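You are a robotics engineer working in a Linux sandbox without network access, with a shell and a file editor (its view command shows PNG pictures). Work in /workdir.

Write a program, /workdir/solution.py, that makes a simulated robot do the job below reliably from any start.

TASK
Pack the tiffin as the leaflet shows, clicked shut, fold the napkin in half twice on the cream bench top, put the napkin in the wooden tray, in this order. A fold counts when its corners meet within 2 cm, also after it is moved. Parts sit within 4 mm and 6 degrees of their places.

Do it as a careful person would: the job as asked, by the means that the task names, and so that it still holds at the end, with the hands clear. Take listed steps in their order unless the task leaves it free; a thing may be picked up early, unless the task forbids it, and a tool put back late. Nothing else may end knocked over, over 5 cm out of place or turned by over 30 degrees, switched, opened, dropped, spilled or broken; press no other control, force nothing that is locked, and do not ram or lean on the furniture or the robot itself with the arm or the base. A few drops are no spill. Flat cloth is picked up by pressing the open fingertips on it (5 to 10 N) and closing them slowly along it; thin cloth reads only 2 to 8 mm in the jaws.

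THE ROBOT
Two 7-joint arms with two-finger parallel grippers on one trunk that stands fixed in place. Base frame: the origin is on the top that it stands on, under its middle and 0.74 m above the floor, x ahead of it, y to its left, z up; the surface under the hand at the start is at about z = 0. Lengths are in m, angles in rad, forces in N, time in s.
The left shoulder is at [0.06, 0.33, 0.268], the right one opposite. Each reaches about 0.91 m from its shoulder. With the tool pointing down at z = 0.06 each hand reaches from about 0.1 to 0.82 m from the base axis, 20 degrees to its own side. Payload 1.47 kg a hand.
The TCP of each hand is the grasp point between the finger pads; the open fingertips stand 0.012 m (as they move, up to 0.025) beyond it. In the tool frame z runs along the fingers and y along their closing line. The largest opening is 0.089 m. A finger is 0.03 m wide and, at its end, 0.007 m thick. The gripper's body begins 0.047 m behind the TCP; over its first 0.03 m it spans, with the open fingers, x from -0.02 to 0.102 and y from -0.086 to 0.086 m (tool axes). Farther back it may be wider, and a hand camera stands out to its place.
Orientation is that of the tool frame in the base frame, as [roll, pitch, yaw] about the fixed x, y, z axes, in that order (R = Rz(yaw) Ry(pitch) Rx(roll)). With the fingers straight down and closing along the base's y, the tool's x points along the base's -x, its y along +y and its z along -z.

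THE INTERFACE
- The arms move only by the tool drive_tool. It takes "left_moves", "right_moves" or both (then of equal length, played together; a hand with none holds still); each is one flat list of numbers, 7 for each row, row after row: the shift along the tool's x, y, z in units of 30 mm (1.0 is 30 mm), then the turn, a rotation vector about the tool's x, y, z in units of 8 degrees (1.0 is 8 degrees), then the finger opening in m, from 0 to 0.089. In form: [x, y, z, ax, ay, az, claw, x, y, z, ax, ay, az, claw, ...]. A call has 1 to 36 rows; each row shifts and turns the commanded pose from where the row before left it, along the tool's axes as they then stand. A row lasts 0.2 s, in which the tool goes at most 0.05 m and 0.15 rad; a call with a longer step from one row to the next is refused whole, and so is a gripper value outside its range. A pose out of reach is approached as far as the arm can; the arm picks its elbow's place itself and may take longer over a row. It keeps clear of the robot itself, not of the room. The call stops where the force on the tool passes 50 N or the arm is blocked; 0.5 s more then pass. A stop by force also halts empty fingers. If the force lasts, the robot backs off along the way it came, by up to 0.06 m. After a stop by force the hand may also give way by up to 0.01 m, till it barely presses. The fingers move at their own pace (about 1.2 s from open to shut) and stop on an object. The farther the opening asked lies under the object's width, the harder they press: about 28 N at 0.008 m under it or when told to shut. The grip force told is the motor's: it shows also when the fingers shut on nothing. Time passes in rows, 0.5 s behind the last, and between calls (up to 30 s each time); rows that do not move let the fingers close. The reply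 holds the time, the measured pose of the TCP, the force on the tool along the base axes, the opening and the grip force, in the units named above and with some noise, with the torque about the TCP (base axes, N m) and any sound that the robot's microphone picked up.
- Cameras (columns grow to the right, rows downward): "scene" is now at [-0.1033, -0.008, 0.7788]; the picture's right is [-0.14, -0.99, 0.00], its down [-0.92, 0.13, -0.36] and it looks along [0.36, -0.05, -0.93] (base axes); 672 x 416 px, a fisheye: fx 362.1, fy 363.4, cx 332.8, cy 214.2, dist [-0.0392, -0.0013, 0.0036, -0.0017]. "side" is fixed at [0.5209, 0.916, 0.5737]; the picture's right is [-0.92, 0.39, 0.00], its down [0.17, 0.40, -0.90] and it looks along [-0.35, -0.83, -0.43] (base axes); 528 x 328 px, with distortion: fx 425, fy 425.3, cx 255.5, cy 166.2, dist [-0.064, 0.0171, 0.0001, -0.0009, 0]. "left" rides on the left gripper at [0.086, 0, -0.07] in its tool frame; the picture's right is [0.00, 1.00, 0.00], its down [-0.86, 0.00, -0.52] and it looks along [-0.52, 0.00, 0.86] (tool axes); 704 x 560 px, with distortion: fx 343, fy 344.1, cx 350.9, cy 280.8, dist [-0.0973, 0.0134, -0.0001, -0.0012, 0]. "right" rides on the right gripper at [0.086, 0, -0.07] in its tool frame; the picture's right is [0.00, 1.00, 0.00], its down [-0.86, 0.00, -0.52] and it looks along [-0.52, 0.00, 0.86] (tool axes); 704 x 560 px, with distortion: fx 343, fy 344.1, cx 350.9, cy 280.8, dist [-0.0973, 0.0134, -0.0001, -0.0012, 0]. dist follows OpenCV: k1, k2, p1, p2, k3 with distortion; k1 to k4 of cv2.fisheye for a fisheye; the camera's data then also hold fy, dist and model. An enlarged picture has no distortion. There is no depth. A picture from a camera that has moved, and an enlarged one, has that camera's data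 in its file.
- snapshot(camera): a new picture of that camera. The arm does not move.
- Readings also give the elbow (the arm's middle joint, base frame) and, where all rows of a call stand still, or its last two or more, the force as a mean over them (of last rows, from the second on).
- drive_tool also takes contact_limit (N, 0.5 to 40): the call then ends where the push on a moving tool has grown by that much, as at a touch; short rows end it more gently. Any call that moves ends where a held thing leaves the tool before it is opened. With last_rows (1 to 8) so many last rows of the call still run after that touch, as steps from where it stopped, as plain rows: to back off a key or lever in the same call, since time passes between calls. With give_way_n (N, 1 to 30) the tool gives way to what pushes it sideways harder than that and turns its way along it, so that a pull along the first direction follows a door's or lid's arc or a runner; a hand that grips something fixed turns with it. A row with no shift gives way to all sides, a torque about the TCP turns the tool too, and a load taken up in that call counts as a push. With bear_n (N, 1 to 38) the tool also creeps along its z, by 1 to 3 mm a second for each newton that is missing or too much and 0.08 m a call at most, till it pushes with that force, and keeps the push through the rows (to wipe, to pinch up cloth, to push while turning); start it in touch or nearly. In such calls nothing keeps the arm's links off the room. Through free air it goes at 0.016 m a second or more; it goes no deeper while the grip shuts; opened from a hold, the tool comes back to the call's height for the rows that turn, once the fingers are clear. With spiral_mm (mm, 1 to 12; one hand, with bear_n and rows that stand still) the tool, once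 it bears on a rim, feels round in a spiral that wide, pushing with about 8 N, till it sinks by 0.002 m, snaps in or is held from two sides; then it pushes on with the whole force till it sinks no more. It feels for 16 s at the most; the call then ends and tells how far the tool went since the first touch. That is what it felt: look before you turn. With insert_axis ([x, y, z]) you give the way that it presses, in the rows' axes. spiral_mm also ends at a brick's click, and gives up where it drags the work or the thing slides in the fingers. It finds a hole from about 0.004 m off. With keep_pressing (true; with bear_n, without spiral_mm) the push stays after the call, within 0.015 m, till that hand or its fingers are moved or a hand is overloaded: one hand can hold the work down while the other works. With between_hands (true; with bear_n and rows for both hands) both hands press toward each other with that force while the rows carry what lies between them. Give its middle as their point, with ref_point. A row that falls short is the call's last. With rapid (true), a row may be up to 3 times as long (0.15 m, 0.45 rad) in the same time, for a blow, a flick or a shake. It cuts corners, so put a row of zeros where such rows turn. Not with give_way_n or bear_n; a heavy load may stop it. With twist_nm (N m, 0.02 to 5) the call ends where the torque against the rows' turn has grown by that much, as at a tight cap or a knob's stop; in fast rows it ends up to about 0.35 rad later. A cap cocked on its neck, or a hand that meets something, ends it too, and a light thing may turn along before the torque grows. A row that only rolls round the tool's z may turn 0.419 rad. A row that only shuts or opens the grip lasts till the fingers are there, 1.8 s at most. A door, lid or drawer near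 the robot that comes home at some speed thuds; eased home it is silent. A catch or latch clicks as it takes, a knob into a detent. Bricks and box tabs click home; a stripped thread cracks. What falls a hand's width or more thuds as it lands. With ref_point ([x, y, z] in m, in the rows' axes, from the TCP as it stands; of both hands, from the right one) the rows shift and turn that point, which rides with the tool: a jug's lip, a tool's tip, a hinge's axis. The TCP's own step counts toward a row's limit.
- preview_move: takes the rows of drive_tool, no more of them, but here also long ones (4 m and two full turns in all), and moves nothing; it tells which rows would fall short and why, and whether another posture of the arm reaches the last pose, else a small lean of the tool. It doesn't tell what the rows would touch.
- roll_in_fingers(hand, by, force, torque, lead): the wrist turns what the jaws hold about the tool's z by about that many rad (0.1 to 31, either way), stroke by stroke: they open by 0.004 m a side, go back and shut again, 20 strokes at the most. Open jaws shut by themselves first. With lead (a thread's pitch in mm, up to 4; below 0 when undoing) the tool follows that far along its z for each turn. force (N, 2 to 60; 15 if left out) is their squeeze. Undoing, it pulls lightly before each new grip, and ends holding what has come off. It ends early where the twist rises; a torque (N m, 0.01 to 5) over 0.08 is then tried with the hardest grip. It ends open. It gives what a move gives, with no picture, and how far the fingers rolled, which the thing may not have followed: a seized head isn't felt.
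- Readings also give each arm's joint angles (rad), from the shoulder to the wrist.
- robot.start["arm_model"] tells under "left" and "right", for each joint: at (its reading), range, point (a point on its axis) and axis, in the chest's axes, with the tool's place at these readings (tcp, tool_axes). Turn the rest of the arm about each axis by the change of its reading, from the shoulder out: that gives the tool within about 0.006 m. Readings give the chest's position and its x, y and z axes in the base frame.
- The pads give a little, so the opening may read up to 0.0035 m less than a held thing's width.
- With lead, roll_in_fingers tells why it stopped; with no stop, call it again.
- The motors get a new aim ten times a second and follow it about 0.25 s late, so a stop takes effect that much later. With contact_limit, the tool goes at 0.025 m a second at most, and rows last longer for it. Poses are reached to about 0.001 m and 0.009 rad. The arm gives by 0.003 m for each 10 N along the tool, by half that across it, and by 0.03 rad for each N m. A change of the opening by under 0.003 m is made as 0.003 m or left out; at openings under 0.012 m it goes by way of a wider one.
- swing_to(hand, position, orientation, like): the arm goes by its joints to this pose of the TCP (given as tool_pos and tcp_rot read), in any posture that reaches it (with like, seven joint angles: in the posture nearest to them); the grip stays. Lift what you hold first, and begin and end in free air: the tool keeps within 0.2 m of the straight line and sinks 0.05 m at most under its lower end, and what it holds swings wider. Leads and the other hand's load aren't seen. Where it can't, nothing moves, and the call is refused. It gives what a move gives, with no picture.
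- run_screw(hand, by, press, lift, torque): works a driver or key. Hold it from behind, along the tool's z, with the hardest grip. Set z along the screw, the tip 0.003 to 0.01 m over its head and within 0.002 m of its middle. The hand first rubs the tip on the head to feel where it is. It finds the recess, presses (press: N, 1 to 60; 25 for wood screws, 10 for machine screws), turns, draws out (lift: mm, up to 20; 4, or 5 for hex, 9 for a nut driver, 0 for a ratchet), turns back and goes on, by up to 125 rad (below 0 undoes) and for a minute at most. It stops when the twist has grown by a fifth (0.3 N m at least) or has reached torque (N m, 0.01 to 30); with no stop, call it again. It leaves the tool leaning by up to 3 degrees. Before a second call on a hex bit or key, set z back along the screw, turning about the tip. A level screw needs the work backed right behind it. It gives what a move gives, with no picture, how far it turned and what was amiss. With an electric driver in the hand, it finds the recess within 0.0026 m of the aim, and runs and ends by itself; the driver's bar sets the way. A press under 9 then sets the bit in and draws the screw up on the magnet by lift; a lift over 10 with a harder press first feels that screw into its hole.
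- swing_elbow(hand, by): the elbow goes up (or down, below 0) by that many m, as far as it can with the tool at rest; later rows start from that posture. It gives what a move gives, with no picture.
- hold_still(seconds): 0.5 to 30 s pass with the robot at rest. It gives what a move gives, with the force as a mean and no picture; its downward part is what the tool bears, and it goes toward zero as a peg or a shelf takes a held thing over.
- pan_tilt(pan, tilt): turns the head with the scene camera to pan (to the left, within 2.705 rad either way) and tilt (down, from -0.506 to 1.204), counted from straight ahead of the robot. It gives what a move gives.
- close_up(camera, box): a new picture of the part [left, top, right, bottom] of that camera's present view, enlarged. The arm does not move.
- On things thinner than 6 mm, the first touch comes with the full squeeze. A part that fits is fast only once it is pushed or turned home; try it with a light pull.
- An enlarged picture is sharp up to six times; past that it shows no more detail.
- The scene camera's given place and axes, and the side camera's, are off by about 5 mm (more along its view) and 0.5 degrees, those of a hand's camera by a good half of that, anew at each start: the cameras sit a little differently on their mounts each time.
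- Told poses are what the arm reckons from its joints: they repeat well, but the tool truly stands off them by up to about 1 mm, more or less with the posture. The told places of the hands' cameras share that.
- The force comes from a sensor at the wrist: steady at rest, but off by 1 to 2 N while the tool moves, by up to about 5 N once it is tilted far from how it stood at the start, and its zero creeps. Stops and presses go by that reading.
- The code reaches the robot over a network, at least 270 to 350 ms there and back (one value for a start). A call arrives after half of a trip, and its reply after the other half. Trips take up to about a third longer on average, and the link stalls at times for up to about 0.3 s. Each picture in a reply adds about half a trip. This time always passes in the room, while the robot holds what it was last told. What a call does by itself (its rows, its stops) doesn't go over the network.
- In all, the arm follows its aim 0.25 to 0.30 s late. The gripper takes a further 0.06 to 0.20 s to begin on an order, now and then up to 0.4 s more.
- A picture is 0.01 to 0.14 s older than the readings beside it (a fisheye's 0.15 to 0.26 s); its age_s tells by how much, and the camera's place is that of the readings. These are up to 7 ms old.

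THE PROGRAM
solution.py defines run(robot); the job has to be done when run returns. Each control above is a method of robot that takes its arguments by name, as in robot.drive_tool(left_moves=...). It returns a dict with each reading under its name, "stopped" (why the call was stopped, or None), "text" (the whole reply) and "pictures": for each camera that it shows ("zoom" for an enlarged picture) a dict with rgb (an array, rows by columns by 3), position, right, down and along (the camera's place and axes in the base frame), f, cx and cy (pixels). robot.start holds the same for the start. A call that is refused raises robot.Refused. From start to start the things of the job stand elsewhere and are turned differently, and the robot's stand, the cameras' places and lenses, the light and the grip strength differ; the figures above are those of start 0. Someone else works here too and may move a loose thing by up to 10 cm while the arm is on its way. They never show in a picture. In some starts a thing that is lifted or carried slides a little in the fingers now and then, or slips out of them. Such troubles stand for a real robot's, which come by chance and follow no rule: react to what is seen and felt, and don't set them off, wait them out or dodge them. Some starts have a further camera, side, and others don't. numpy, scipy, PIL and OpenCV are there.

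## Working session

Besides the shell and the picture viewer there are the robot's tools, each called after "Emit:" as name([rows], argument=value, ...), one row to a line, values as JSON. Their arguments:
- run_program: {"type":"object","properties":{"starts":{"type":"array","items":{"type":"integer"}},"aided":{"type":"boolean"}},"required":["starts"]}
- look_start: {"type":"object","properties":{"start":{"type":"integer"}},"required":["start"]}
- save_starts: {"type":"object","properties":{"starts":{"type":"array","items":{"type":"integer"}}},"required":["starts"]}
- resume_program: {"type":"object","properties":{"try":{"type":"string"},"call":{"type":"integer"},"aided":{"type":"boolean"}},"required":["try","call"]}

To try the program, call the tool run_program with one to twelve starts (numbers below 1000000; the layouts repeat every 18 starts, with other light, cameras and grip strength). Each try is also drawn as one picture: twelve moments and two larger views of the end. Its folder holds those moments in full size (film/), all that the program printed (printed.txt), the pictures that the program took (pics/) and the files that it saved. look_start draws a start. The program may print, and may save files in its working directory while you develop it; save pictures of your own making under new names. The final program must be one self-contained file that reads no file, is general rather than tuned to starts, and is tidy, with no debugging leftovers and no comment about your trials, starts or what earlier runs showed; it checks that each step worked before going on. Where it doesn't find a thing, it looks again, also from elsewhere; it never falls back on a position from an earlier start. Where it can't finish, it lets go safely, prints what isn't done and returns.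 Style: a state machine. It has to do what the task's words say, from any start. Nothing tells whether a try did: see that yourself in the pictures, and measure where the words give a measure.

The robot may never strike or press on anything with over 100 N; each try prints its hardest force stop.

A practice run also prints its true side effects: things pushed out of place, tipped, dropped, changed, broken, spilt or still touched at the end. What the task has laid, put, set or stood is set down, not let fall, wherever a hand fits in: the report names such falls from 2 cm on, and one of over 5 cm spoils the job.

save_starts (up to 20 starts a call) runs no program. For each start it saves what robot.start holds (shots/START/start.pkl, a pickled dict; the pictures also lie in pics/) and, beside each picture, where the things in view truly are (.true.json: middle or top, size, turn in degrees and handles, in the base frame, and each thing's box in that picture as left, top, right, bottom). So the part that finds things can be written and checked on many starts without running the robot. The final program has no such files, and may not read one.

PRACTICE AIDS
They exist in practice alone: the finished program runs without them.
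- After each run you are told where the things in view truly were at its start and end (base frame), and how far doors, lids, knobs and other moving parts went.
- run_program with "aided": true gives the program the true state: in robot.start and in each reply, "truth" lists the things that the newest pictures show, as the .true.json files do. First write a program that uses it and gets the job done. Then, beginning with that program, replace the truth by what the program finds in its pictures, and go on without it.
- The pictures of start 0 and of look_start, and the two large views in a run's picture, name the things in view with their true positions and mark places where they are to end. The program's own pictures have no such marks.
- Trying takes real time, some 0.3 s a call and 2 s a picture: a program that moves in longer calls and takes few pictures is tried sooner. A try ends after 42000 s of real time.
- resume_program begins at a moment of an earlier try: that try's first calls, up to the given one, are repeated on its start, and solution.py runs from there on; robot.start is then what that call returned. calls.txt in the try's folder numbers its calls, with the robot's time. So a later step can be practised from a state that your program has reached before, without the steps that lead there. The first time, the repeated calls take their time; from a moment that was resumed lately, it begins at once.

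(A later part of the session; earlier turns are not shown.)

Emit:
run_program(starts=[54,57,58,59,61,63,64,66,67,68,69,71], aided=true)

```text
start 54: the program ran to its end; ended at 989 s after 482 calls; force stops 0; side effects: none; picture: runs/126_start54/film.png
truly, at the start (base frame, m): tiffin carrier middle [0.337, -0.1, 0.077], turned -47.0 degrees; yellow tin middle [0.459, 0.267, 0.029], turned -85.0 degrees; green tin middle [0.467, 0.115, 0.029], turned -90.0 degrees; red tin middle [0.35, 0.235, 0.029], turned -90.0 degrees; pickle pot middle [0.26, 0.272, 0.022], turned -90.0 degrees; steel cover middle [0.35, 0.115, 0.022], turned -90.0 degrees; tiffin spoon middle [0.209, 0.27, 0.066], turned -90.0 degrees; salt pot middle [0.26, 0.208, 0.027], turned -90.0 degrees; pickle lid middle [0.26, 0.145, 0.016], turned 90.0 degrees; carrying handle middle [0.113, 0.155, 0.007], turned -118.0 degrees; salt lid middle [0.26, 0.077, 0.016], turned 90.0 degrees; napkin middle [0.356, -0.279, 0.014], its own corners [[0.338, -0.331, 0.001], [0.257, -0.278, 0.03], [0.316, -0.133, 0.001], [0.498, -0.3, 0.0]], 40% lying open; cream bench top top [0.332, -0.175, 0.0], turned 90.0 degrees; napkin tray top [0.311, -0.555, 0.005], turned -101.0 degrees; leaflet middle [0.589, -0.278, 0.133], turned -95.0 degrees; yellow chopping board middle [0.352, 0.175, 0.023], turned -90.0 degrees
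truly, at the end (base frame, m): tiffin carrier middle [0.411, 0.238, 0.086], turned 180.0 degrees; yellow tin middle [0.421, 0.216, 0.034], turned 138.0 degrees; green tin middle [0.421, 0.215, 0.07], turned 135.0 degrees; red tin middle [0.421, 0.215, 0.106], turned 134.0 degrees; pickle pot middle [0.421, 0.216, 0.102], turned 135.0 degrees; steel cover middle [0.422, 0.216, 0.135], turned 134.0 degrees; tiffin spoon middle [0.352, 0.215, 0.066], turned -90.0 degrees; salt pot middle [0.421, 0.294, 0.031], turned 119.0 degrees; pickle lid middle [0.421, 0.216, 0.112], turned -46.0 degrees; carrying handle middle [0.421, 0.216, 0.173], turned 0.0 degrees; salt lid middle [0.421, 0.294, 0.046], turned -51.0 degrees; napkin middle [0.298, -0.573, 0.008], its own corners [[0.232, -0.501, 0.017], [0.233, -0.496, 0.006], [0.233, -0.492, 0.007], [0.229, -0.493, 0.011]], 26% lying open; cream bench top top [0.332, -0.175, 0.0], turned 90.0 degrees; napkin tray top [0.311, -0.555, 0.005], turned -101.0 degrees
Done.

start 57: the program ran to its end; ended at 1104 s after 497 calls; force stops 0; side effects: none; picture: runs/126_start57/film.png
truly, at the start (base frame, m): tiffin carrier middle [0.334, 0.198, 0.077], turned -71.0 degrees; yellow tin middle [0.467, 0.535, 0.029], turned -90.0 degrees; green tin middle [0.467, 0.415, 0.029], turned -90.0 degrees; red tin middle [0.35, 0.535, 0.029], turned -90.0 degrees; pickle pot middle [0.26, 0.572, 0.022], turned -90.0 degrees; steel cover middle [0.35, 0.415, 0.022], turned -90.0 degrees; tiffin spoon middle [0.209, 0.57, 0.066], turned -90.0 degrees; salt pot middle [0.26, 0.508, 0.027], turned -90.0 degrees; pickle lid middle [0.26, 0.445, 0.016], turned 90.0 degrees; carrying handle middle [0.138, 0.514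, 0.007], turned -94.0 degrees; salt lid middle [0.26, 0.377, 0.016], turned 90.0 degrees; napkin middle [0.355, 0.02, 0.015], its own corners [[0.338, -0.031, 0.001], [0.256, 0.022, 0.03], [0.313, 0.161, 0.019], [0.499, -0.002, 0.0]], 39% lying open; cream bench top top [0.332, 0.125, 0.0], turned 90.0 degrees; napkin tray top [0.329, -0.225, 0.005], turned -90.0 degrees; leaflet middle [0.591, 0.011, 0.133], turned -92.0 degrees; red tape gun middle [0.241, 0.939, 0.029], turned 10.0 degrees
truly, at the end (base frame, m): tiffin carrier middle [0.408, 0.537, 0.086], turned 180.0 degrees; yellow tin middle [0.418, 0.514, 0.034], turned 166.0 degrees; green tin middle [0.419, 0.514, 0.07], turned 165.0 degrees; red tin middle [0.419, 0.515, 0.106], turned 165.0 degrees; pickle pot middle [0.419, 0.515, 0.103], turned 165.0 degrees; steel cover middle [0.419, 0.516, 0.135], turned 165.0 degrees; tiffin spoon middle [0.349, 0.516, 0.066], turned -90.0 degrees; salt pot middle [0.418, 0.593, 0.031], turned 118.0 degrees; pickle lid middle [0.419, 0.515, 0.112], turned -15.0 degrees; carrying handle middle [0.418, 0.516, 0.173], turned -180.0 degrees; salt lid middle [0.418, 0.593, 0.046], turned 177.0 degrees; napkin middle [0.329, -0.225, 0.008], its own corners [[0.253, -0.161, 0.015], [0.26, -0.152, 0.006], [0.256, -0.15, 0.007], [0.252, -0.152, 0.011]], 25% lying open; cream bench top top [0.332, 0.125, 0.0], turned 90.0 degrees; napkin tray top [0.329, -0.225, 0.005], turned -90.0 degrees
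Done.

start 58: the program ran to its end; ended at 130 s after 56 calls; force stops 0; side effects: none; picture: runs/126_start58/film.png
truly, at the start (base frame, m): tiffin carrier middle [0.328, 0.012, 0.077], turned 55.0 degrees; yellow tin middle [0.467, 0.335, 0.029], turned -90.0 degrees; green tin middle [0.467, 0.215, 0.029], turned -90.0 degrees; red tin middle [0.35, 0.335, 0.029], turned -90.0 degrees; pickle pot middle [0.26, 0.372, 0.022], turned -90.0 degrees; steel cover middle [0.35, 0.215, 0.022], turned -90.0 degrees; tiffin spoon middle [0.209, 0.37, 0.066], turned -90.0 degrees; salt pot middle [0.26, 0.308, 0.027], turned -90.0 degrees; pickle lid middle [0.26, 0.245, 0.016], turned 90.0 degrees; carrying handle middle [0.113, 0.197, 0.007], turned -28.0 degrees; salt lid middle [0.26, 0.177, 0.016], turned 90.0 degrees; napkin middle [0.356, -0.179, 0.015], its own corners [[0.338, -0.231, 0.001], [0.256, -0.178, 0.03], [0.315, -0.034, 0.006], [0.497, -0.199, 0.0]], 40% lying open; cream bench top top [0.332, -0.075, 0.0], turned 90.0 degrees; napkin tray top [0.312, -0.454, 0.005], turned -92.0 degrees; yellow chopping board middle [0.352, 0.275, 0.023], turned -90.0 degrees; leaflet middle [0.592, -0.15, 0.133], turned -95.0 degrees
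truly, at the end (base frame, m): tiffin carrier middle [0.328, 0.012, 0.077], turned 55.0 degrees; yellow tin middle [0.467, 0.335, 0.029], turned -90.0 degrees; green tin middle [0.467, 0.215, 0.029], turned -90.0 degrees; red tin middle [0.35, 0.335, 0.029], turned -90.0 degrees; pickle pot middle [0.26, 0.372, 0.022], turned -90.0 degrees; steel cover middle [0.35, 0.215, 0.022], turned -90.0 degrees; tiffin spoon middle [0.209, 0.37, 0.066], turned -90.0 degrees; salt pot middle [0.26, 0.308, 0.027], turned -90.0 degrees; pickle lid middle [0.26, 0.245, 0.016], turned 90.0 degrees; carrying handle middle [0.113, 0.197, 0.007], turned -28.0 degrees; salt lid middle [0.26, 0.177, 0.016], turned 90.0 degrees; napkin middle [0.356, -0.179, 0.015], its own corners [[0.338, -0.231, 0.001], [0.256, -0.178, 0.03], [0.315, -0.034, 0.006], [0.497, -0.199, 0.0]], 40% lying open; cream bench top top [0.332, -0.075, 0.0], turned 90.0 degrees; napkin tray top [0.312, -0.454, 0.005], turned -92.0 degrees
uncover: the carrier is no longer where it was
uncover: the carrier is no longer where it was
uncover: the carrier is no longer where it was
uncover: the carrier is no longer where it was
uncover: the carrier is no longer where it was
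uncover: the carrier is no longer where it was
uncover: the carrier is no longer where it was
Not done: packing the tiffin, folding the napkin, putting the napkin in the tray

start 59: the program ran to its end; ended at 1172 s after 542 calls; force stops 0; side effects: none; picture: runs/126_start59/film.png
truly, at the start (base frame, m): tiffin carrier middle [0.271, 0.188, 0.077], turned -104.0 degrees; yellow tin middle [0.459, 0.515, 0.029], turned -94.0 degrees; green tin middle [0.451, 0.395, 0.029], turned -94.0 degrees; red tin middle [0.343, 0.523, 0.029], turned -94.0 degrees; pickle pot middle [0.255, 0.566, 0.022], turned -94.0 degrees; steel cover middle [0.334, 0.403, 0.022], turned -94.0 degrees; tiffin spoon middle [0.204, 0.568, 0.066], turned -94.0 degrees; salt pot middle [0.251, 0.502, 0.027], turned -94.0 degrees; pickle lid middle [0.246, 0.44, 0.016], turned 86.0 degrees; carrying handle middle [0.153, 0.507, 0.014], turned 143.0 degrees; salt lid middle [0.242, 0.372, 0.016], turned 86.0 degrees; napkin middle [0.356, 0.021, 0.014], its own corners [[0.338, -0.031, 0.001], [0.256, 0.022, 0.03], [0.314, 0.165, 0.01], [0.506, -0.016, 0.003]], 42% lying open; cream bench top top [0.332, 0.125, 0.0], turned 90.0 degrees; napkin tray top [0.326, -0.224, 0.005], turned -88.0 degrees; leaflet middle [0.615, 0.078, 0.133], turned -91.0 degrees; wooden tray middle [0.326, -0.224, 0.011], turned -88.0 degrees
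truly, at the end (base frame, m): tiffin carrier middle [0.408, 0.52, 0.086], turned 176.0 degrees; yellow tin middle [0.417, 0.497, 0.034], turned -168.0 degrees; green tin middle [0.416, 0.497, 0.07], turned -177.0 degrees; red tin middle [0.416, 0.497, 0.106], turned -173.0 degrees; pickle pot middle [0.415, 0.497, 0.102], turned -174.0 degrees; steel cover middle [0.416, 0.497, 0.135], turned 156.0 degrees; tiffin spoon middle [0.348, 0.504, 0.066], turned -94.0 degrees; salt pot middle [0.422, 0.574, 0.031], turned 73.0 degrees; pickle lid middle [0.415, 0.497, 0.112], turned 26.0 degrees; carrying handle middle [0.417, 0.498, 0.173], turned -4.0 degrees; salt lid middle [0.422, 0.574, 0.046], turned -24.0 degrees; napkin middle [0.324, -0.243, 0.008], its own corners [[0.245, -0.186, 0.019], [0.252, -0.176, 0.006], [0.249, -0.174, 0.007], [0.246, -0.176, 0.009]], 26% lying open; cream bench top top [0.332, 0.125, 0.0], turned 90.0 degrees; napkin tray top [0.326, -0.224, 0.005], turned -88.0 degrees
pack: the yellow tin does not sit in its place
pack: the green tin is no longer where it was
Done.

start 61: the program ran to its end; ended at 1139 s after 525 calls; force stops 0; side effects: none; picture: runs/126_start61/film.png
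truly, at the start (base frame, m): tiffin carrier middle [0.37, 0.217, 0.077], turned 174.0 degrees; yellow tin middle [0.467, 0.535, 0.029], turned -90.0 degrees; green tin middle [0.466, 0.392, 0.029], turned 170.0 degrees; red tin middle [0.35, 0.535, 0.029], turned -90.0 degrees; pickle pot middle [0.26, 0.572, 0.022], turned -90.0 degrees; steel cover middle [0.35, 0.415, 0.022], turned -90.0 degrees; tiffin spoon middle [0.209, 0.57, 0.066], turned -90.0 degrees; salt pot middle [0.26, 0.508, 0.027], turned -90.0 degrees; pickle lid middle [0.26, 0.445, 0.016], turned 90.0 degrees; carrying handle middle [0.105, 0.463, 0.007], turned -61.0 degrees; salt lid middle [0.236, 0.345, 0.014], turned 68.0 degrees; napkin middle [0.356, 0.021, 0.014], its own corners [[0.338, -0.031, 0.001], [0.256, 0.022, 0.03], [0.315, 0.167, 0.002], [0.502, -0.007, 0.0]], 41% lying open; cream bench top top [0.332, 0.125, 0.0], turned 90.0 degrees; napkin tray top [0.332, -0.259, 0.005], turned -90.0 degrees; leaflet middle [0.598, 0.064, 0.133], turned -93.0 degrees; red tape gun middle [0.241, 0.939, 0.029], turned 10.0 degrees
truly, at the end (base frame, m): tiffin carrier middle [0.412, 0.537, 0.086], turned -179.0 degrees; yellow tin middle [0.424, 0.515, 0.034], turned -73.0 degrees; green tin middle [0.425, 0.515, 0.07], turned -159.0 degrees; red tin middle [0.425, 0.515, 0.106], turned -60.0 degrees; pickle pot middle [0.424, 0.515, 0.103], turned -59.0 degrees; steel cover middle [0.424, 0.515, 0.135], turned -59.0 degrees; tiffin spoon middle [0.354, 0.515, 0.066], turned -89.0 degrees; salt pot middle [0.423, 0.594, 0.031], turned -77.0 degrees; pickle lid middle [0.424, 0.515, 0.112], turned 121.0 degrees; carrying handle middle [0.423, 0.515, 0.173], turned 0.0 degrees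; salt lid middle [0.423, 0.594, 0.046], turned 106.0 degrees; napkin middle [0.328, -0.258, 0.008], its own corners [[0.252, -0.188, 0.014], [0.265, -0.183, 0.006], [0.263, -0.18, 0.007], [0.25, -0.182, 0.01]], 27% lying open; cream bench top top [0.332, 0.125, 0.0], turned 90.0 degrees; napkin tray top [0.332, -0.259, 0.005], turned -90.0 degrees
Done.

start 63: the program ran to its end; ended at 783 s after 426 calls; force stops 0; side effects: none; picture: runs/126_start63/film.png
truly, at the start (base frame, m): tiffin carrier middle [0.364, 0.214, 0.077], turned -26.0 degrees; yellow tin middle [0.469, 0.535, 0.029], turned -92.0 degrees; green tin middle [0.466, 0.415, 0.029], turned -92.0 degrees; red tin middle [0.341, 0.537, 0.029], turned 170.0 degrees; pickle pot middle [0.264, 0.578, 0.022], turned -92.0 degrees; steel cover middle [0.347, 0.408, 0.022], turned -96.0 degrees; tiffin spoon middle [0.213, 0.578, 0.066], turned -92.0 degrees; salt pot middle [0.262, 0.514, 0.027], turned -92.0 degrees; pickle lid middle [0.249, 0.455, 0.016], turned -157.0 degrees; carrying handle middle [0.094, 0.494, 0.007], turned -125.0 degrees; salt lid middle [0.257, 0.383, 0.016], turned 88.0 degrees; napkin middle [0.355, 0.021, 0.014], its own corners [[0.338, -0.031, 0.001], [0.256, 0.022, 0.03], [0.311, 0.161, 0.015], [0.498, 0.0, 0.0]], 40% lying open; cream bench top top [0.332, 0.125, 0.0], turned 90.0 degrees; napkin tray top [0.308, -0.254, 0.005], turned -102.0 degrees; leaflet middle [0.586, 0.005, 0.133], turned -89.0 degrees; red tape gun middle [0.241, 0.939, 0.029], turned 10.0 degrees
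truly, at the end (base frame, m): tiffin carrier middle [0.429, 0.48, 0.104], turned 0.0 degrees; yellow tin middle [0.462, 0.147, 0.043], turned 148.0 degrees; green tin middle [0.09, 0.439, 0.02], turned -105.0 degrees; red tin middle [0.104, 0.649, 0.02], turned -129.0 degrees; pickle pot middle [0.365, 0.565, 0.028], turned -90.0 degrees; steel cover middle [0.483, 0.535, 0.025], turned 159.0 degrees; tiffin spoon middle [0.315, 0.454, 0.014], turned 3.0 degrees; salt pot middle [0.41, 0.383, 0.03], turned 88.0 degrees; pickle lid middle [0.369, 0.573, 0.03], turned 151.0 degrees; carrying handle middle [0.421, 0.525, 0.182], turned 0.0 degrees; salt lid middle [0.41, 0.383, 0.016], turned -110.0 degrees; napkin middle [0.355, 0.021, 0.014], its own corners [[0.338, -0.031, 0.001], [0.256, 0.022, 0.03], [0.31, 0.164, 0.001], [0.501, 0.001, 0.0]], 41% lying open; cream bench top top [0.332, 0.125, 0.0], turned 90.0 degrees; napkin tray top [0.308, -0.254, 0.005], turned -102.0 degrees
pack: the green tin is no longer where it was
pack: it slipped out of the fingers
pack: the carrier is not to be seen
pack: it slipped out of the fingers
pack: the carrier is not to be seen
pack: the carrier is not to be seen
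pack: the carrier is not to be seen
pack: the carrier is not to be seen
pack: the carrier is not to be seen
Not done: packing the tiffin, folding the napkin, putting the napkin in the tray

start 64: the program ran to its end; ended at 630 s after 334 calls; force stops 0; side effects: none; picture: runs/126_start64/film.png
truly, at the start (base frame, m): tiffin carrier middle [0.357, 0.014, 0.077], turned -10.0 degrees; yellow tin middle [0.46, 0.382, 0.029], turned 92.0 degrees; green tin middle [0.449, 0.24, 0.029], turned 91.0 degrees; red tin middle [0.348, 0.334, 0.029], turned -89.0 degrees; pickle pot middle [0.258, 0.37, 0.022], turned -89.0 degrees; steel cover middle [0.349, 0.214, 0.022], turned -89.0 degrees; tiffin spoon middle [0.207, 0.368, 0.066], turned -89.0 degrees; salt pot middle [0.258, 0.306, 0.027], turned -89.0 degrees; pickle lid middle [0.259, 0.243, 0.016], turned 91.0 degrees; carrying handle middle [0.129, 0.197, 0.007], turned 31.0 degrees; salt lid middle [0.217, 0.157, 0.016], turned -63.0 degrees; napkin middle [0.356, -0.18, 0.014], its own corners [[0.338, -0.231, 0.001], [0.256, -0.178, 0.03], [0.312, -0.037, 0.012], [0.507, -0.213, 0.0]], 41% lying open; cream bench top top [0.332, -0.075, 0.0], turned 90.0 degrees; napkin tray top [0.308, -0.428, 0.005], turned -84.0 degrees; leaflet middle [0.599, -0.186, 0.133], turned -89.0 degrees; yellow chopping board middle [0.351, 0.274, 0.023], turned -89.0 degrees
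truly, at the end (base frame, m): tiffin carrier middle [0.351, 0.04, 0.077], turned -31.0 degrees; yellow tin middle [0.353, 0.064, 0.025], turned 90.0 degrees; green tin middle [0.353, 0.065, 0.061], turned 89.0 degrees; red tin middle [0.354, 0.066, 0.097], turned -91.0 degrees; pickle pot middle [0.354, 0.066, 0.094], turned -92.0 degrees; steel cover middle [0.349, 0.214, 0.022], turned -89.0 degrees; tiffin spoon middle [0.207, 0.368, 0.066], turned -89.0 degrees; salt pot middle [0.313, -0.002, 0.022], turned -166.0 degrees; pickle lid middle [0.259, 0.243, 0.016], turned 91.0 degrees; carrying handle middle [0.129, 0.197, 0.007], turned 31.0 degrees; salt lid middle [0.313, -0.002, 0.037], turned -65.0 degrees; napkin middle [0.356, -0.179, 0.014], its own corners [[0.338, -0.231, 0.001], [0.256, -0.178, 0.03], [0.31, -0.036, 0.001], [0.507, -0.213, 0.0]], 41% lying open; cream bench top top [0.332, -0.075, 0.0], turned 90.0 degrees; napkin tray top [0.308, -0.428, 0.005], turned -84.0 degrees
pack: the pickle lid is no longer where it was
pack: the pickle lid is no longer where it was
pack: the pickle lid is no longer where it was
pack: the pickle lid is no longer where it was
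pack: the pickle lid is no longer where it was
pack: the pickle lid is no longer where it was
pack: the pickle lid is no longer where it was
Not done: packing the tiffin, folding the napkin, putting the napkin in the tray

start 66: the program ran to its end; ended at 1266 s after 611 calls; force stops 0; side effects: none; picture: runs/126_start66/film.png
truly, at the start (base frame, m): tiffin carrier middle [0.382, 0.0, 0.077], turned 0.0 degrees; yellow tin middle [0.467, 0.335, 0.029], turned -90.0 degrees; green tin middle [0.467, 0.215, 0.029], turned -90.0 degrees; red tin middle [0.35, 0.335, 0.029], turned -90.0 degrees; pickle pot middle [0.266, 0.383, 0.022], turned 99.0 degrees; steel cover middle [0.35, 0.215, 0.022], turned -90.0 degrees; tiffin spoon middle [0.209, 0.37, 0.066], turned -90.0 degrees; salt pot middle [0.24, 0.308, 0.027], turned -13.0 degrees; pickle lid middle [0.26, 0.245, 0.016], turned 90.0 degrees; carrying handle middle [0.142, 0.204, 0.011], turned -7.0 degrees; salt lid middle [0.26, 0.177, 0.016], turned 90.0 degrees; napkin middle [0.356, -0.179, 0.014], its own corners [[0.338, -0.231, 0.001], [0.256, -0.178, 0.03], [0.315, -0.035, 0.001], [0.507, -0.215, 0.002]], 41% lying open; cream bench top top [0.332, -0.075, 0.0], turned 90.0 degrees; napkin tray top [0.326, -0.447, 0.005], turned -89.0 degrees; yellow chopping board middle [0.352, 0.275, 0.023], turned -90.0 degrees; yellow t-shirt middle [0.63, 0.38, 0.032], its own corners (two of the hem, then the upper outer ends) [[0.551, 0.375, 0.001], [0.623, 0.383, 0.001], [0.679, 0.281, 0.001], [0.575, 0.456, 0.001]], the middle of its top edge [0.714, 0.357, 0.005], 21% lying open
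truly, at the end (base frame, m): tiffin carrier middle [0.412, 0.337, 0.086], turned -180.0 degrees; yellow tin middle [0.422, 0.315, 0.034], turned 59.0 degrees; green tin middle [0.422, 0.315, 0.07], turned 45.0 degrees; red tin middle [0.423, 0.316, 0.106], turned 47.0 degrees; pickle pot middle [0.422, 0.316, 0.103], turned -126.0 degrees; steel cover middle [0.423, 0.315, 0.135], turned 42.0 degrees; tiffin spoon middle [0.353, 0.314, 0.066], turned -90.0 degrees; salt pot middle [0.422, 0.394, 0.031], turned 126.0 degrees; pickle lid middle [0.422, 0.316, 0.112], turned -134.0 degrees; carrying handle middle [0.423, 0.315, 0.173], turned -180.0 degrees; salt lid middle [0.422, 0.394, 0.046], turned -135.0 degrees; napkin middle [0.323, -0.444, 0.008], its own corners [[0.248, -0.38, 0.016], [0.25, -0.374, 0.006], [0.247, -0.37, 0.007], [0.249, -0.372, 0.011]], 26% lying open; cream bench top top [0.332, -0.075, 0.0], turned 90.0 degrees; napkin tray top [0.326, -0.447, 0.005], turned -89.0 degrees
uncover: the napkin stays on the carrier
pack: the salt pot is no longer where it was
pack: it slipped out of the fingers
pack: it slipped out of the fingers
pack: it slipped out of the fingers
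Done.

start 67: the program ran to its end; ended at 198 s after 87 calls; force stops 1, the hardest at 66 N; side effects: none; picture: runs/126_start67/film.png
truly, at the start (base frame, m): tiffin carrier middle [0.367, 0.217, 0.077], turned 0.0 degrees; yellow tin middle [0.464, 0.558, 0.029], turned 98.0 degrees; green tin middle [0.467, 0.415, 0.029], turned -90.0 degrees; red tin middle [0.35, 0.535, 0.029], turned -90.0 degrees; pickle pot middle [0.26, 0.572, 0.022], turned -90.0 degrees; steel cover middle [0.35, 0.415, 0.022], turned -90.0 degrees; tiffin spoon middle [0.209, 0.57, 0.066], turned -90.0 degrees; salt pot middle [0.26, 0.508, 0.027], turned -90.0 degrees; pickle lid middle [0.26, 0.445, 0.016], turned 90.0 degrees; carrying handle middle [0.14, 0.552, 0.007], turned 66.0 degrees; salt lid middle [0.26, 0.377, 0.016], turned 90.0 degrees; napkin middle [0.355, 0.021, 0.014], its own corners [[0.338, -0.031, 0.001], [0.256, 0.022, 0.03], [0.316, 0.165, 0.001], [0.506, -0.015, 0.002]], 41% lying open; cream bench top top [0.332, 0.125, 0.0], turned 90.0 degrees; napkin tray top [0.316, -0.258, 0.005], turned -91.0 degrees; leaflet middle [0.601, 0.049, 0.133], turned -88.0 degrees; red tape gun middle [0.241, 0.939, 0.029], turned 10.0 degrees
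truly, at the end (base frame, m): tiffin carrier middle [0.362, 0.239, 0.077], turned -25.0 degrees; yellow tin middle [0.464, 0.558, 0.029], turned 98.0 degrees; green tin middle [0.467, 0.415, 0.029], turned -90.0 degrees; red tin middle [0.35, 0.535, 0.029], turned -90.0 degrees; pickle pot middle [0.26, 0.572, 0.022], turned -90.0 degrees; steel cover middle [0.35, 0.415, 0.022], turned -90.0 degrees; tiffin spoon middle [0.209, 0.57, 0.066], turned -90.0 degrees; salt pot middle [0.26, 0.508, 0.027], turned -90.0 degrees; pickle lid middle [0.26, 0.445, 0.016], turned 90.0 degrees; carrying handle middle [0.14, 0.552, 0.007], turned 66.0 degrees; salt lid middle [0.26, 0.377, 0.016], turned 90.0 degrees; napkin middle [0.355, 0.021, 0.014], its own corners [[0.338, -0.031, 0.001], [0.256, 0.022, 0.03], [0.31, 0.163, 0.001], [0.506, -0.015, 0.002]], 42% lying open; cream bench top top [0.332, 0.125, 0.0], turned 90.0 degrees; napkin tray top [0.316, -0.258, 0.005], turned -91.0 degrees
uncover: the carrier is no longer where it was
uncover: the carrier is no longer where it was
uncover: the carrier is no longer where it was
uncover: the carrier is no longer where it was
uncover: the carrier is no longer where it was
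uncover: the carrier is no longer where it was
uncover: the carrier is no longer where it was
Not done: packing the tiffin, folding the napkin, putting the napkin in the tray

start 68: the program ran to its end; ended at 603 s after 289 calls; force stops 0; side effects: none; picture: runs/126_start68/film.png
truly, at the start (base frame, m): tiffin carrier middle [0.315, 0.199, 0.077], turned -96.0 degrees; yellow tin middle [0.464, 0.562, 0.029], turned 66.0 degrees; green tin middle [0.46, 0.387, 0.029], turned 166.0 degrees; red tin middle [0.35, 0.535, 0.029], turned -90.0 degrees; pickle pot middle [0.26, 0.572, 0.022], turned -90.0 degrees; steel cover middle [0.35, 0.415, 0.022], turned -90.0 degrees; tiffin spoon middle [0.209, 0.57, 0.066], turned -90.0 degrees; salt pot middle [0.26, 0.508, 0.027], turned -90.0 degrees; pickle lid middle [0.26, 0.445, 0.016], turned 90.0 degrees; carrying handle middle [0.108, 0.533, 0.007], turned -109.0 degrees; salt lid middle [0.216, 0.36, 0.016], turned 80.0 degrees; napkin middle [0.356, 0.02, 0.015], its own corners [[0.337, -0.03, 0.001], [0.256, 0.022, 0.029], [0.32, 0.128, 0.048], [0.499, 0.001, 0.0]], 39% lying open; cream bench top top [0.332, 0.125, 0.0], turned 90.0 degrees; napkin tray top [0.308, -0.24, 0.005], turned -87.0 degrees; leaflet middle [0.591, 0.025, 0.133], turned -87.0 degrees; red tape gun middle [0.241, 0.939, 0.029], turned 10.0 degrees
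truly, at the end (base frame, m): tiffin carrier middle [0.314, 0.201, 0.077], turned -96.0 degrees; yellow tin middle [0.336, 0.209, 0.025], turned 86.0 degrees; green tin middle [0.336, 0.209, 0.061], turned 175.0 degrees; red tin middle [0.337, 0.209, 0.097], turned -100.0 degrees; pickle pot middle [0.339, 0.21, 0.094], turned -96.0 degrees; steel cover middle [0.35, 0.415, 0.022], turned -90.0 degrees; tiffin spoon middle [0.209, 0.57, 0.066], turned -90.0 degrees; salt pot middle [0.414, 0.204, 0.018], turned -90.0 degrees; pickle lid middle [0.26, 0.445, 0.016], turned 90.0 degrees; carrying handle middle [0.108, 0.533, 0.007], turned -109.0 degrees; salt lid middle [0.414, 0.204, 0.033], turned 94.0 degrees; napkin middle [0.356, 0.02, 0.015], its own corners [[0.337, -0.03, 0.001], [0.256, 0.022, 0.029], [0.318, 0.13, 0.045], [0.499, 0.001, 0.0]], 39% lying open; cream bench top top [0.332, 0.125, 0.0], turned 90.0 degrees; napkin tray top [0.308, -0.24, 0.005], turned -87.0 degrees
pack: the red tin is no longer where it was
pack: the salt pot does not sit in its place
pack: the salt lid does not sit in its place
pack: the salt lid clicked, but is not seen in its place
pack: the salt lid clicked, but is not seen in its place
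pack: the salt lid clicked, but is not seen in its place
pack: the salt lid clicked, but is not seen in its place
pack: the salt lid clicked, but is not seen in its place
pack: the salt lid clicked, but is not seen in its place
Not done: packing the tiffin, folding the napkin, putting the napkin in the tray

start 69: the program ran to its end; ended at 1099 s after 503 calls; force stops 0; side effects: none; picture: runs/126_start69/film.png
truly, at the start (base frame, m): tiffin carrier middle [0.364, 0.229, 0.077], turned 69.0 degrees; yellow tin middle [0.467, 0.535, 0.029], turned -90.0 degrees; green tin middle [0.467, 0.415, 0.029], turned -90.0 degrees; red tin middle [0.35, 0.535, 0.029], turned -90.0 degrees; pickle pot middle [0.26, 0.572, 0.022], turned -90.0 degrees; steel cover middle [0.35, 0.415, 0.022], turned -90.0 degrees; tiffin spoon middle [0.209, 0.57, 0.066], turned -90.0 degrees; salt pot middle [0.26, 0.508, 0.027], turned -90.0 degrees; pickle lid middle [0.247, 0.419, 0.016], turned 20.0 degrees; carrying handle middle [0.141, 0.475, 0.007], turned 103.0 degrees; salt lid middle [0.224, 0.358, 0.016], turned 88.0 degrees; napkin middle [0.356, 0.019, 0.014], its own corners [[0.338, -0.031, 0.001], [0.256, 0.02, 0.026], [0.322, 0.168, 0.001], [0.48, -0.003, 0.001]], 40% lying open; cream bench top top [0.332, 0.125, 0.0], turned 90.0 degrees; napkin tray top [0.313, -0.199, 0.005], turned -80.0 degrees; leaflet middle [0.58, 0.026, 0.133], turned -91.0 degrees; wooden tray middle [0.313, -0.199, 0.011], turned -80.0 degrees
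truly, at the end (base frame, m): tiffin carrier middle [0.41, 0.537, 0.086], turned -180.0 degrees; yellow tin middle [0.421, 0.515, 0.034], turned 46.0 degrees; green tin middle [0.421, 0.516, 0.07], turned 45.0 degrees; red tin middle [0.422, 0.515, 0.106], turned 45.0 degrees; pickle pot middle [0.421, 0.516, 0.103], turned 28.0 degrees; steel cover middle [0.421, 0.515, 0.135], turned 30.0 degrees; tiffin spoon middle [0.352, 0.516, 0.066], turned -90.0 degrees; salt pot middle [0.421, 0.592, 0.031], turned 31.0 degrees; pickle lid middle [0.421, 0.516, 0.112], turned 81.0 degrees; carrying handle middle [0.421, 0.515, 0.173], turned -180.0 degrees; salt lid middle [0.421, 0.592, 0.046], turned -150.0 degrees; napkin middle [0.308, -0.2, 0.008], its own corners [[0.224, -0.147, 0.017], [0.227, -0.141, 0.006], [0.224, -0.137, 0.007], [0.223, -0.139, 0.01]], 26% lying open; cream bench top top [0.332, 0.125, 0.0], turned 90.0 degrees; napkin tray top [0.313, -0.199, 0.005], turned -80.0 degrees
  return _methods._mean(a, axis=axis, dtype=dtype,
  ret = ret.dtype.type(ret / rcount)
  ret = um.true_divide(
Done.

start 71: the program ran to its end; ended at 1273 s after 601 calls; force stops 0; side effects: none; picture: runs/126_start71/film.png
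truly, at the start (base frame, m): tiffin carrier middle [0.309, 0.25, 0.077], turned -102.0 degrees; yellow tin middle [0.417, 0.585, 0.029], turned -90.0 degrees; green tin middle [0.417, 0.465, 0.029], turned -90.0 degrees; red tin middle [0.307, 0.613, 0.029], turned 103.0 degrees; pickle pot middle [0.21, 0.622, 0.022], turned -90.0 degrees; steel cover middle [0.307, 0.505, 0.022], turned -91.0 degrees; tiffin spoon middle [0.159, 0.62, 0.066], turned -90.0 degrees; salt pot middle [0.206, 0.509, 0.027], turned -4.0 degrees; pickle lid middle [0.295, 0.403, 0.016], turned 152.0 degrees; carrying handle middle [0.098, 0.454, 0.012], turned -44.0 degrees; salt lid middle [0.21, 0.427, 0.016], turned 90.0 degrees; napkin middle [0.306, 0.069, 0.015], its own corners [[0.288, 0.019, 0.001], [0.207, 0.072, 0.03], [0.262, 0.203, 0.031], [0.458, 0.036, 0.003]], 39% lying open; cream bench top top [0.282, 0.175, 0.0], turned 90.0 degrees; napkin tray top [0.264, -0.183, 0.005], turned -85.0 degrees; leaflet middle [0.555, 0.062, 0.133], turned -92.0 degrees; wooden tray middle [0.264, -0.183, 0.011], turned -85.0 degrees
truly, at the end (base frame, m): tiffin carrier middle [0.366, 0.586, 0.086], turned -180.0 degrees; yellow tin middle [0.377, 0.563, 0.034], turned -163.0 degrees; green tin middle [0.377, 0.563, 0.07], turned -165.0 degrees; red tin middle [0.377, 0.564, 0.106], turned 30.0 degrees; pickle pot middle [0.377, 0.563, 0.102], turned -178.0 degrees; steel cover middle [0.376, 0.565, 0.135], turned -166.0 degrees; tiffin spoon middle [0.307, 0.563, 0.066], turned -90.0 degrees; salt pot middle [0.376, 0.642, 0.031], turned -142.0 degrees; pickle lid middle [0.377, 0.563, 0.112], turned 77.0 degrees; carrying handle middle [0.377, 0.564, 0.173], turned 0.0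 degrees; salt lid middle [0.376, 0.642, 0.046], turned -15.0 degrees; napkin middle [0.261, -0.18, 0.008], its own corners [[0.181, -0.119, 0.014], [0.186, -0.114, 0.006], [0.181, -0.112, 0.007], [0.181, -0.113, 0.008]], 26% lying open; cream bench top top [0.282, 0.175, 0.0], turned 90.0 degrees; napkin tray top [0.264, -0.183, 0.005], turned -85.0 degrees
pack: it slipped out of the fingers
pack: the fingers met something on the way to the salt pot
pack: the salt pot is no longer where it was
Done.
```

```bash
cd /workdir; wc -l src/*.py; ls runs | tail -15
```

```text
   139 src/10_base.py
   278 src/20_see.py
    68 src/25_shapes.py
   475 src/30_move.py
    58 src/35_eyes.py
    70 src/40_find.py
   185 src/42_things.py
   143 src/45_gingham.py
   233 src/50_scout.py
   409 src/55_pack.py
   484 src/60_napkin.py
   145 src/70_job.py
  2687 total
125_start49
125_start51
125_start53
126_start54
126_start57
126_start58
126_start59
126_start61
126_start63
126_start64
126_start66
126_start67
126_start68
126_start69
126_start71
```

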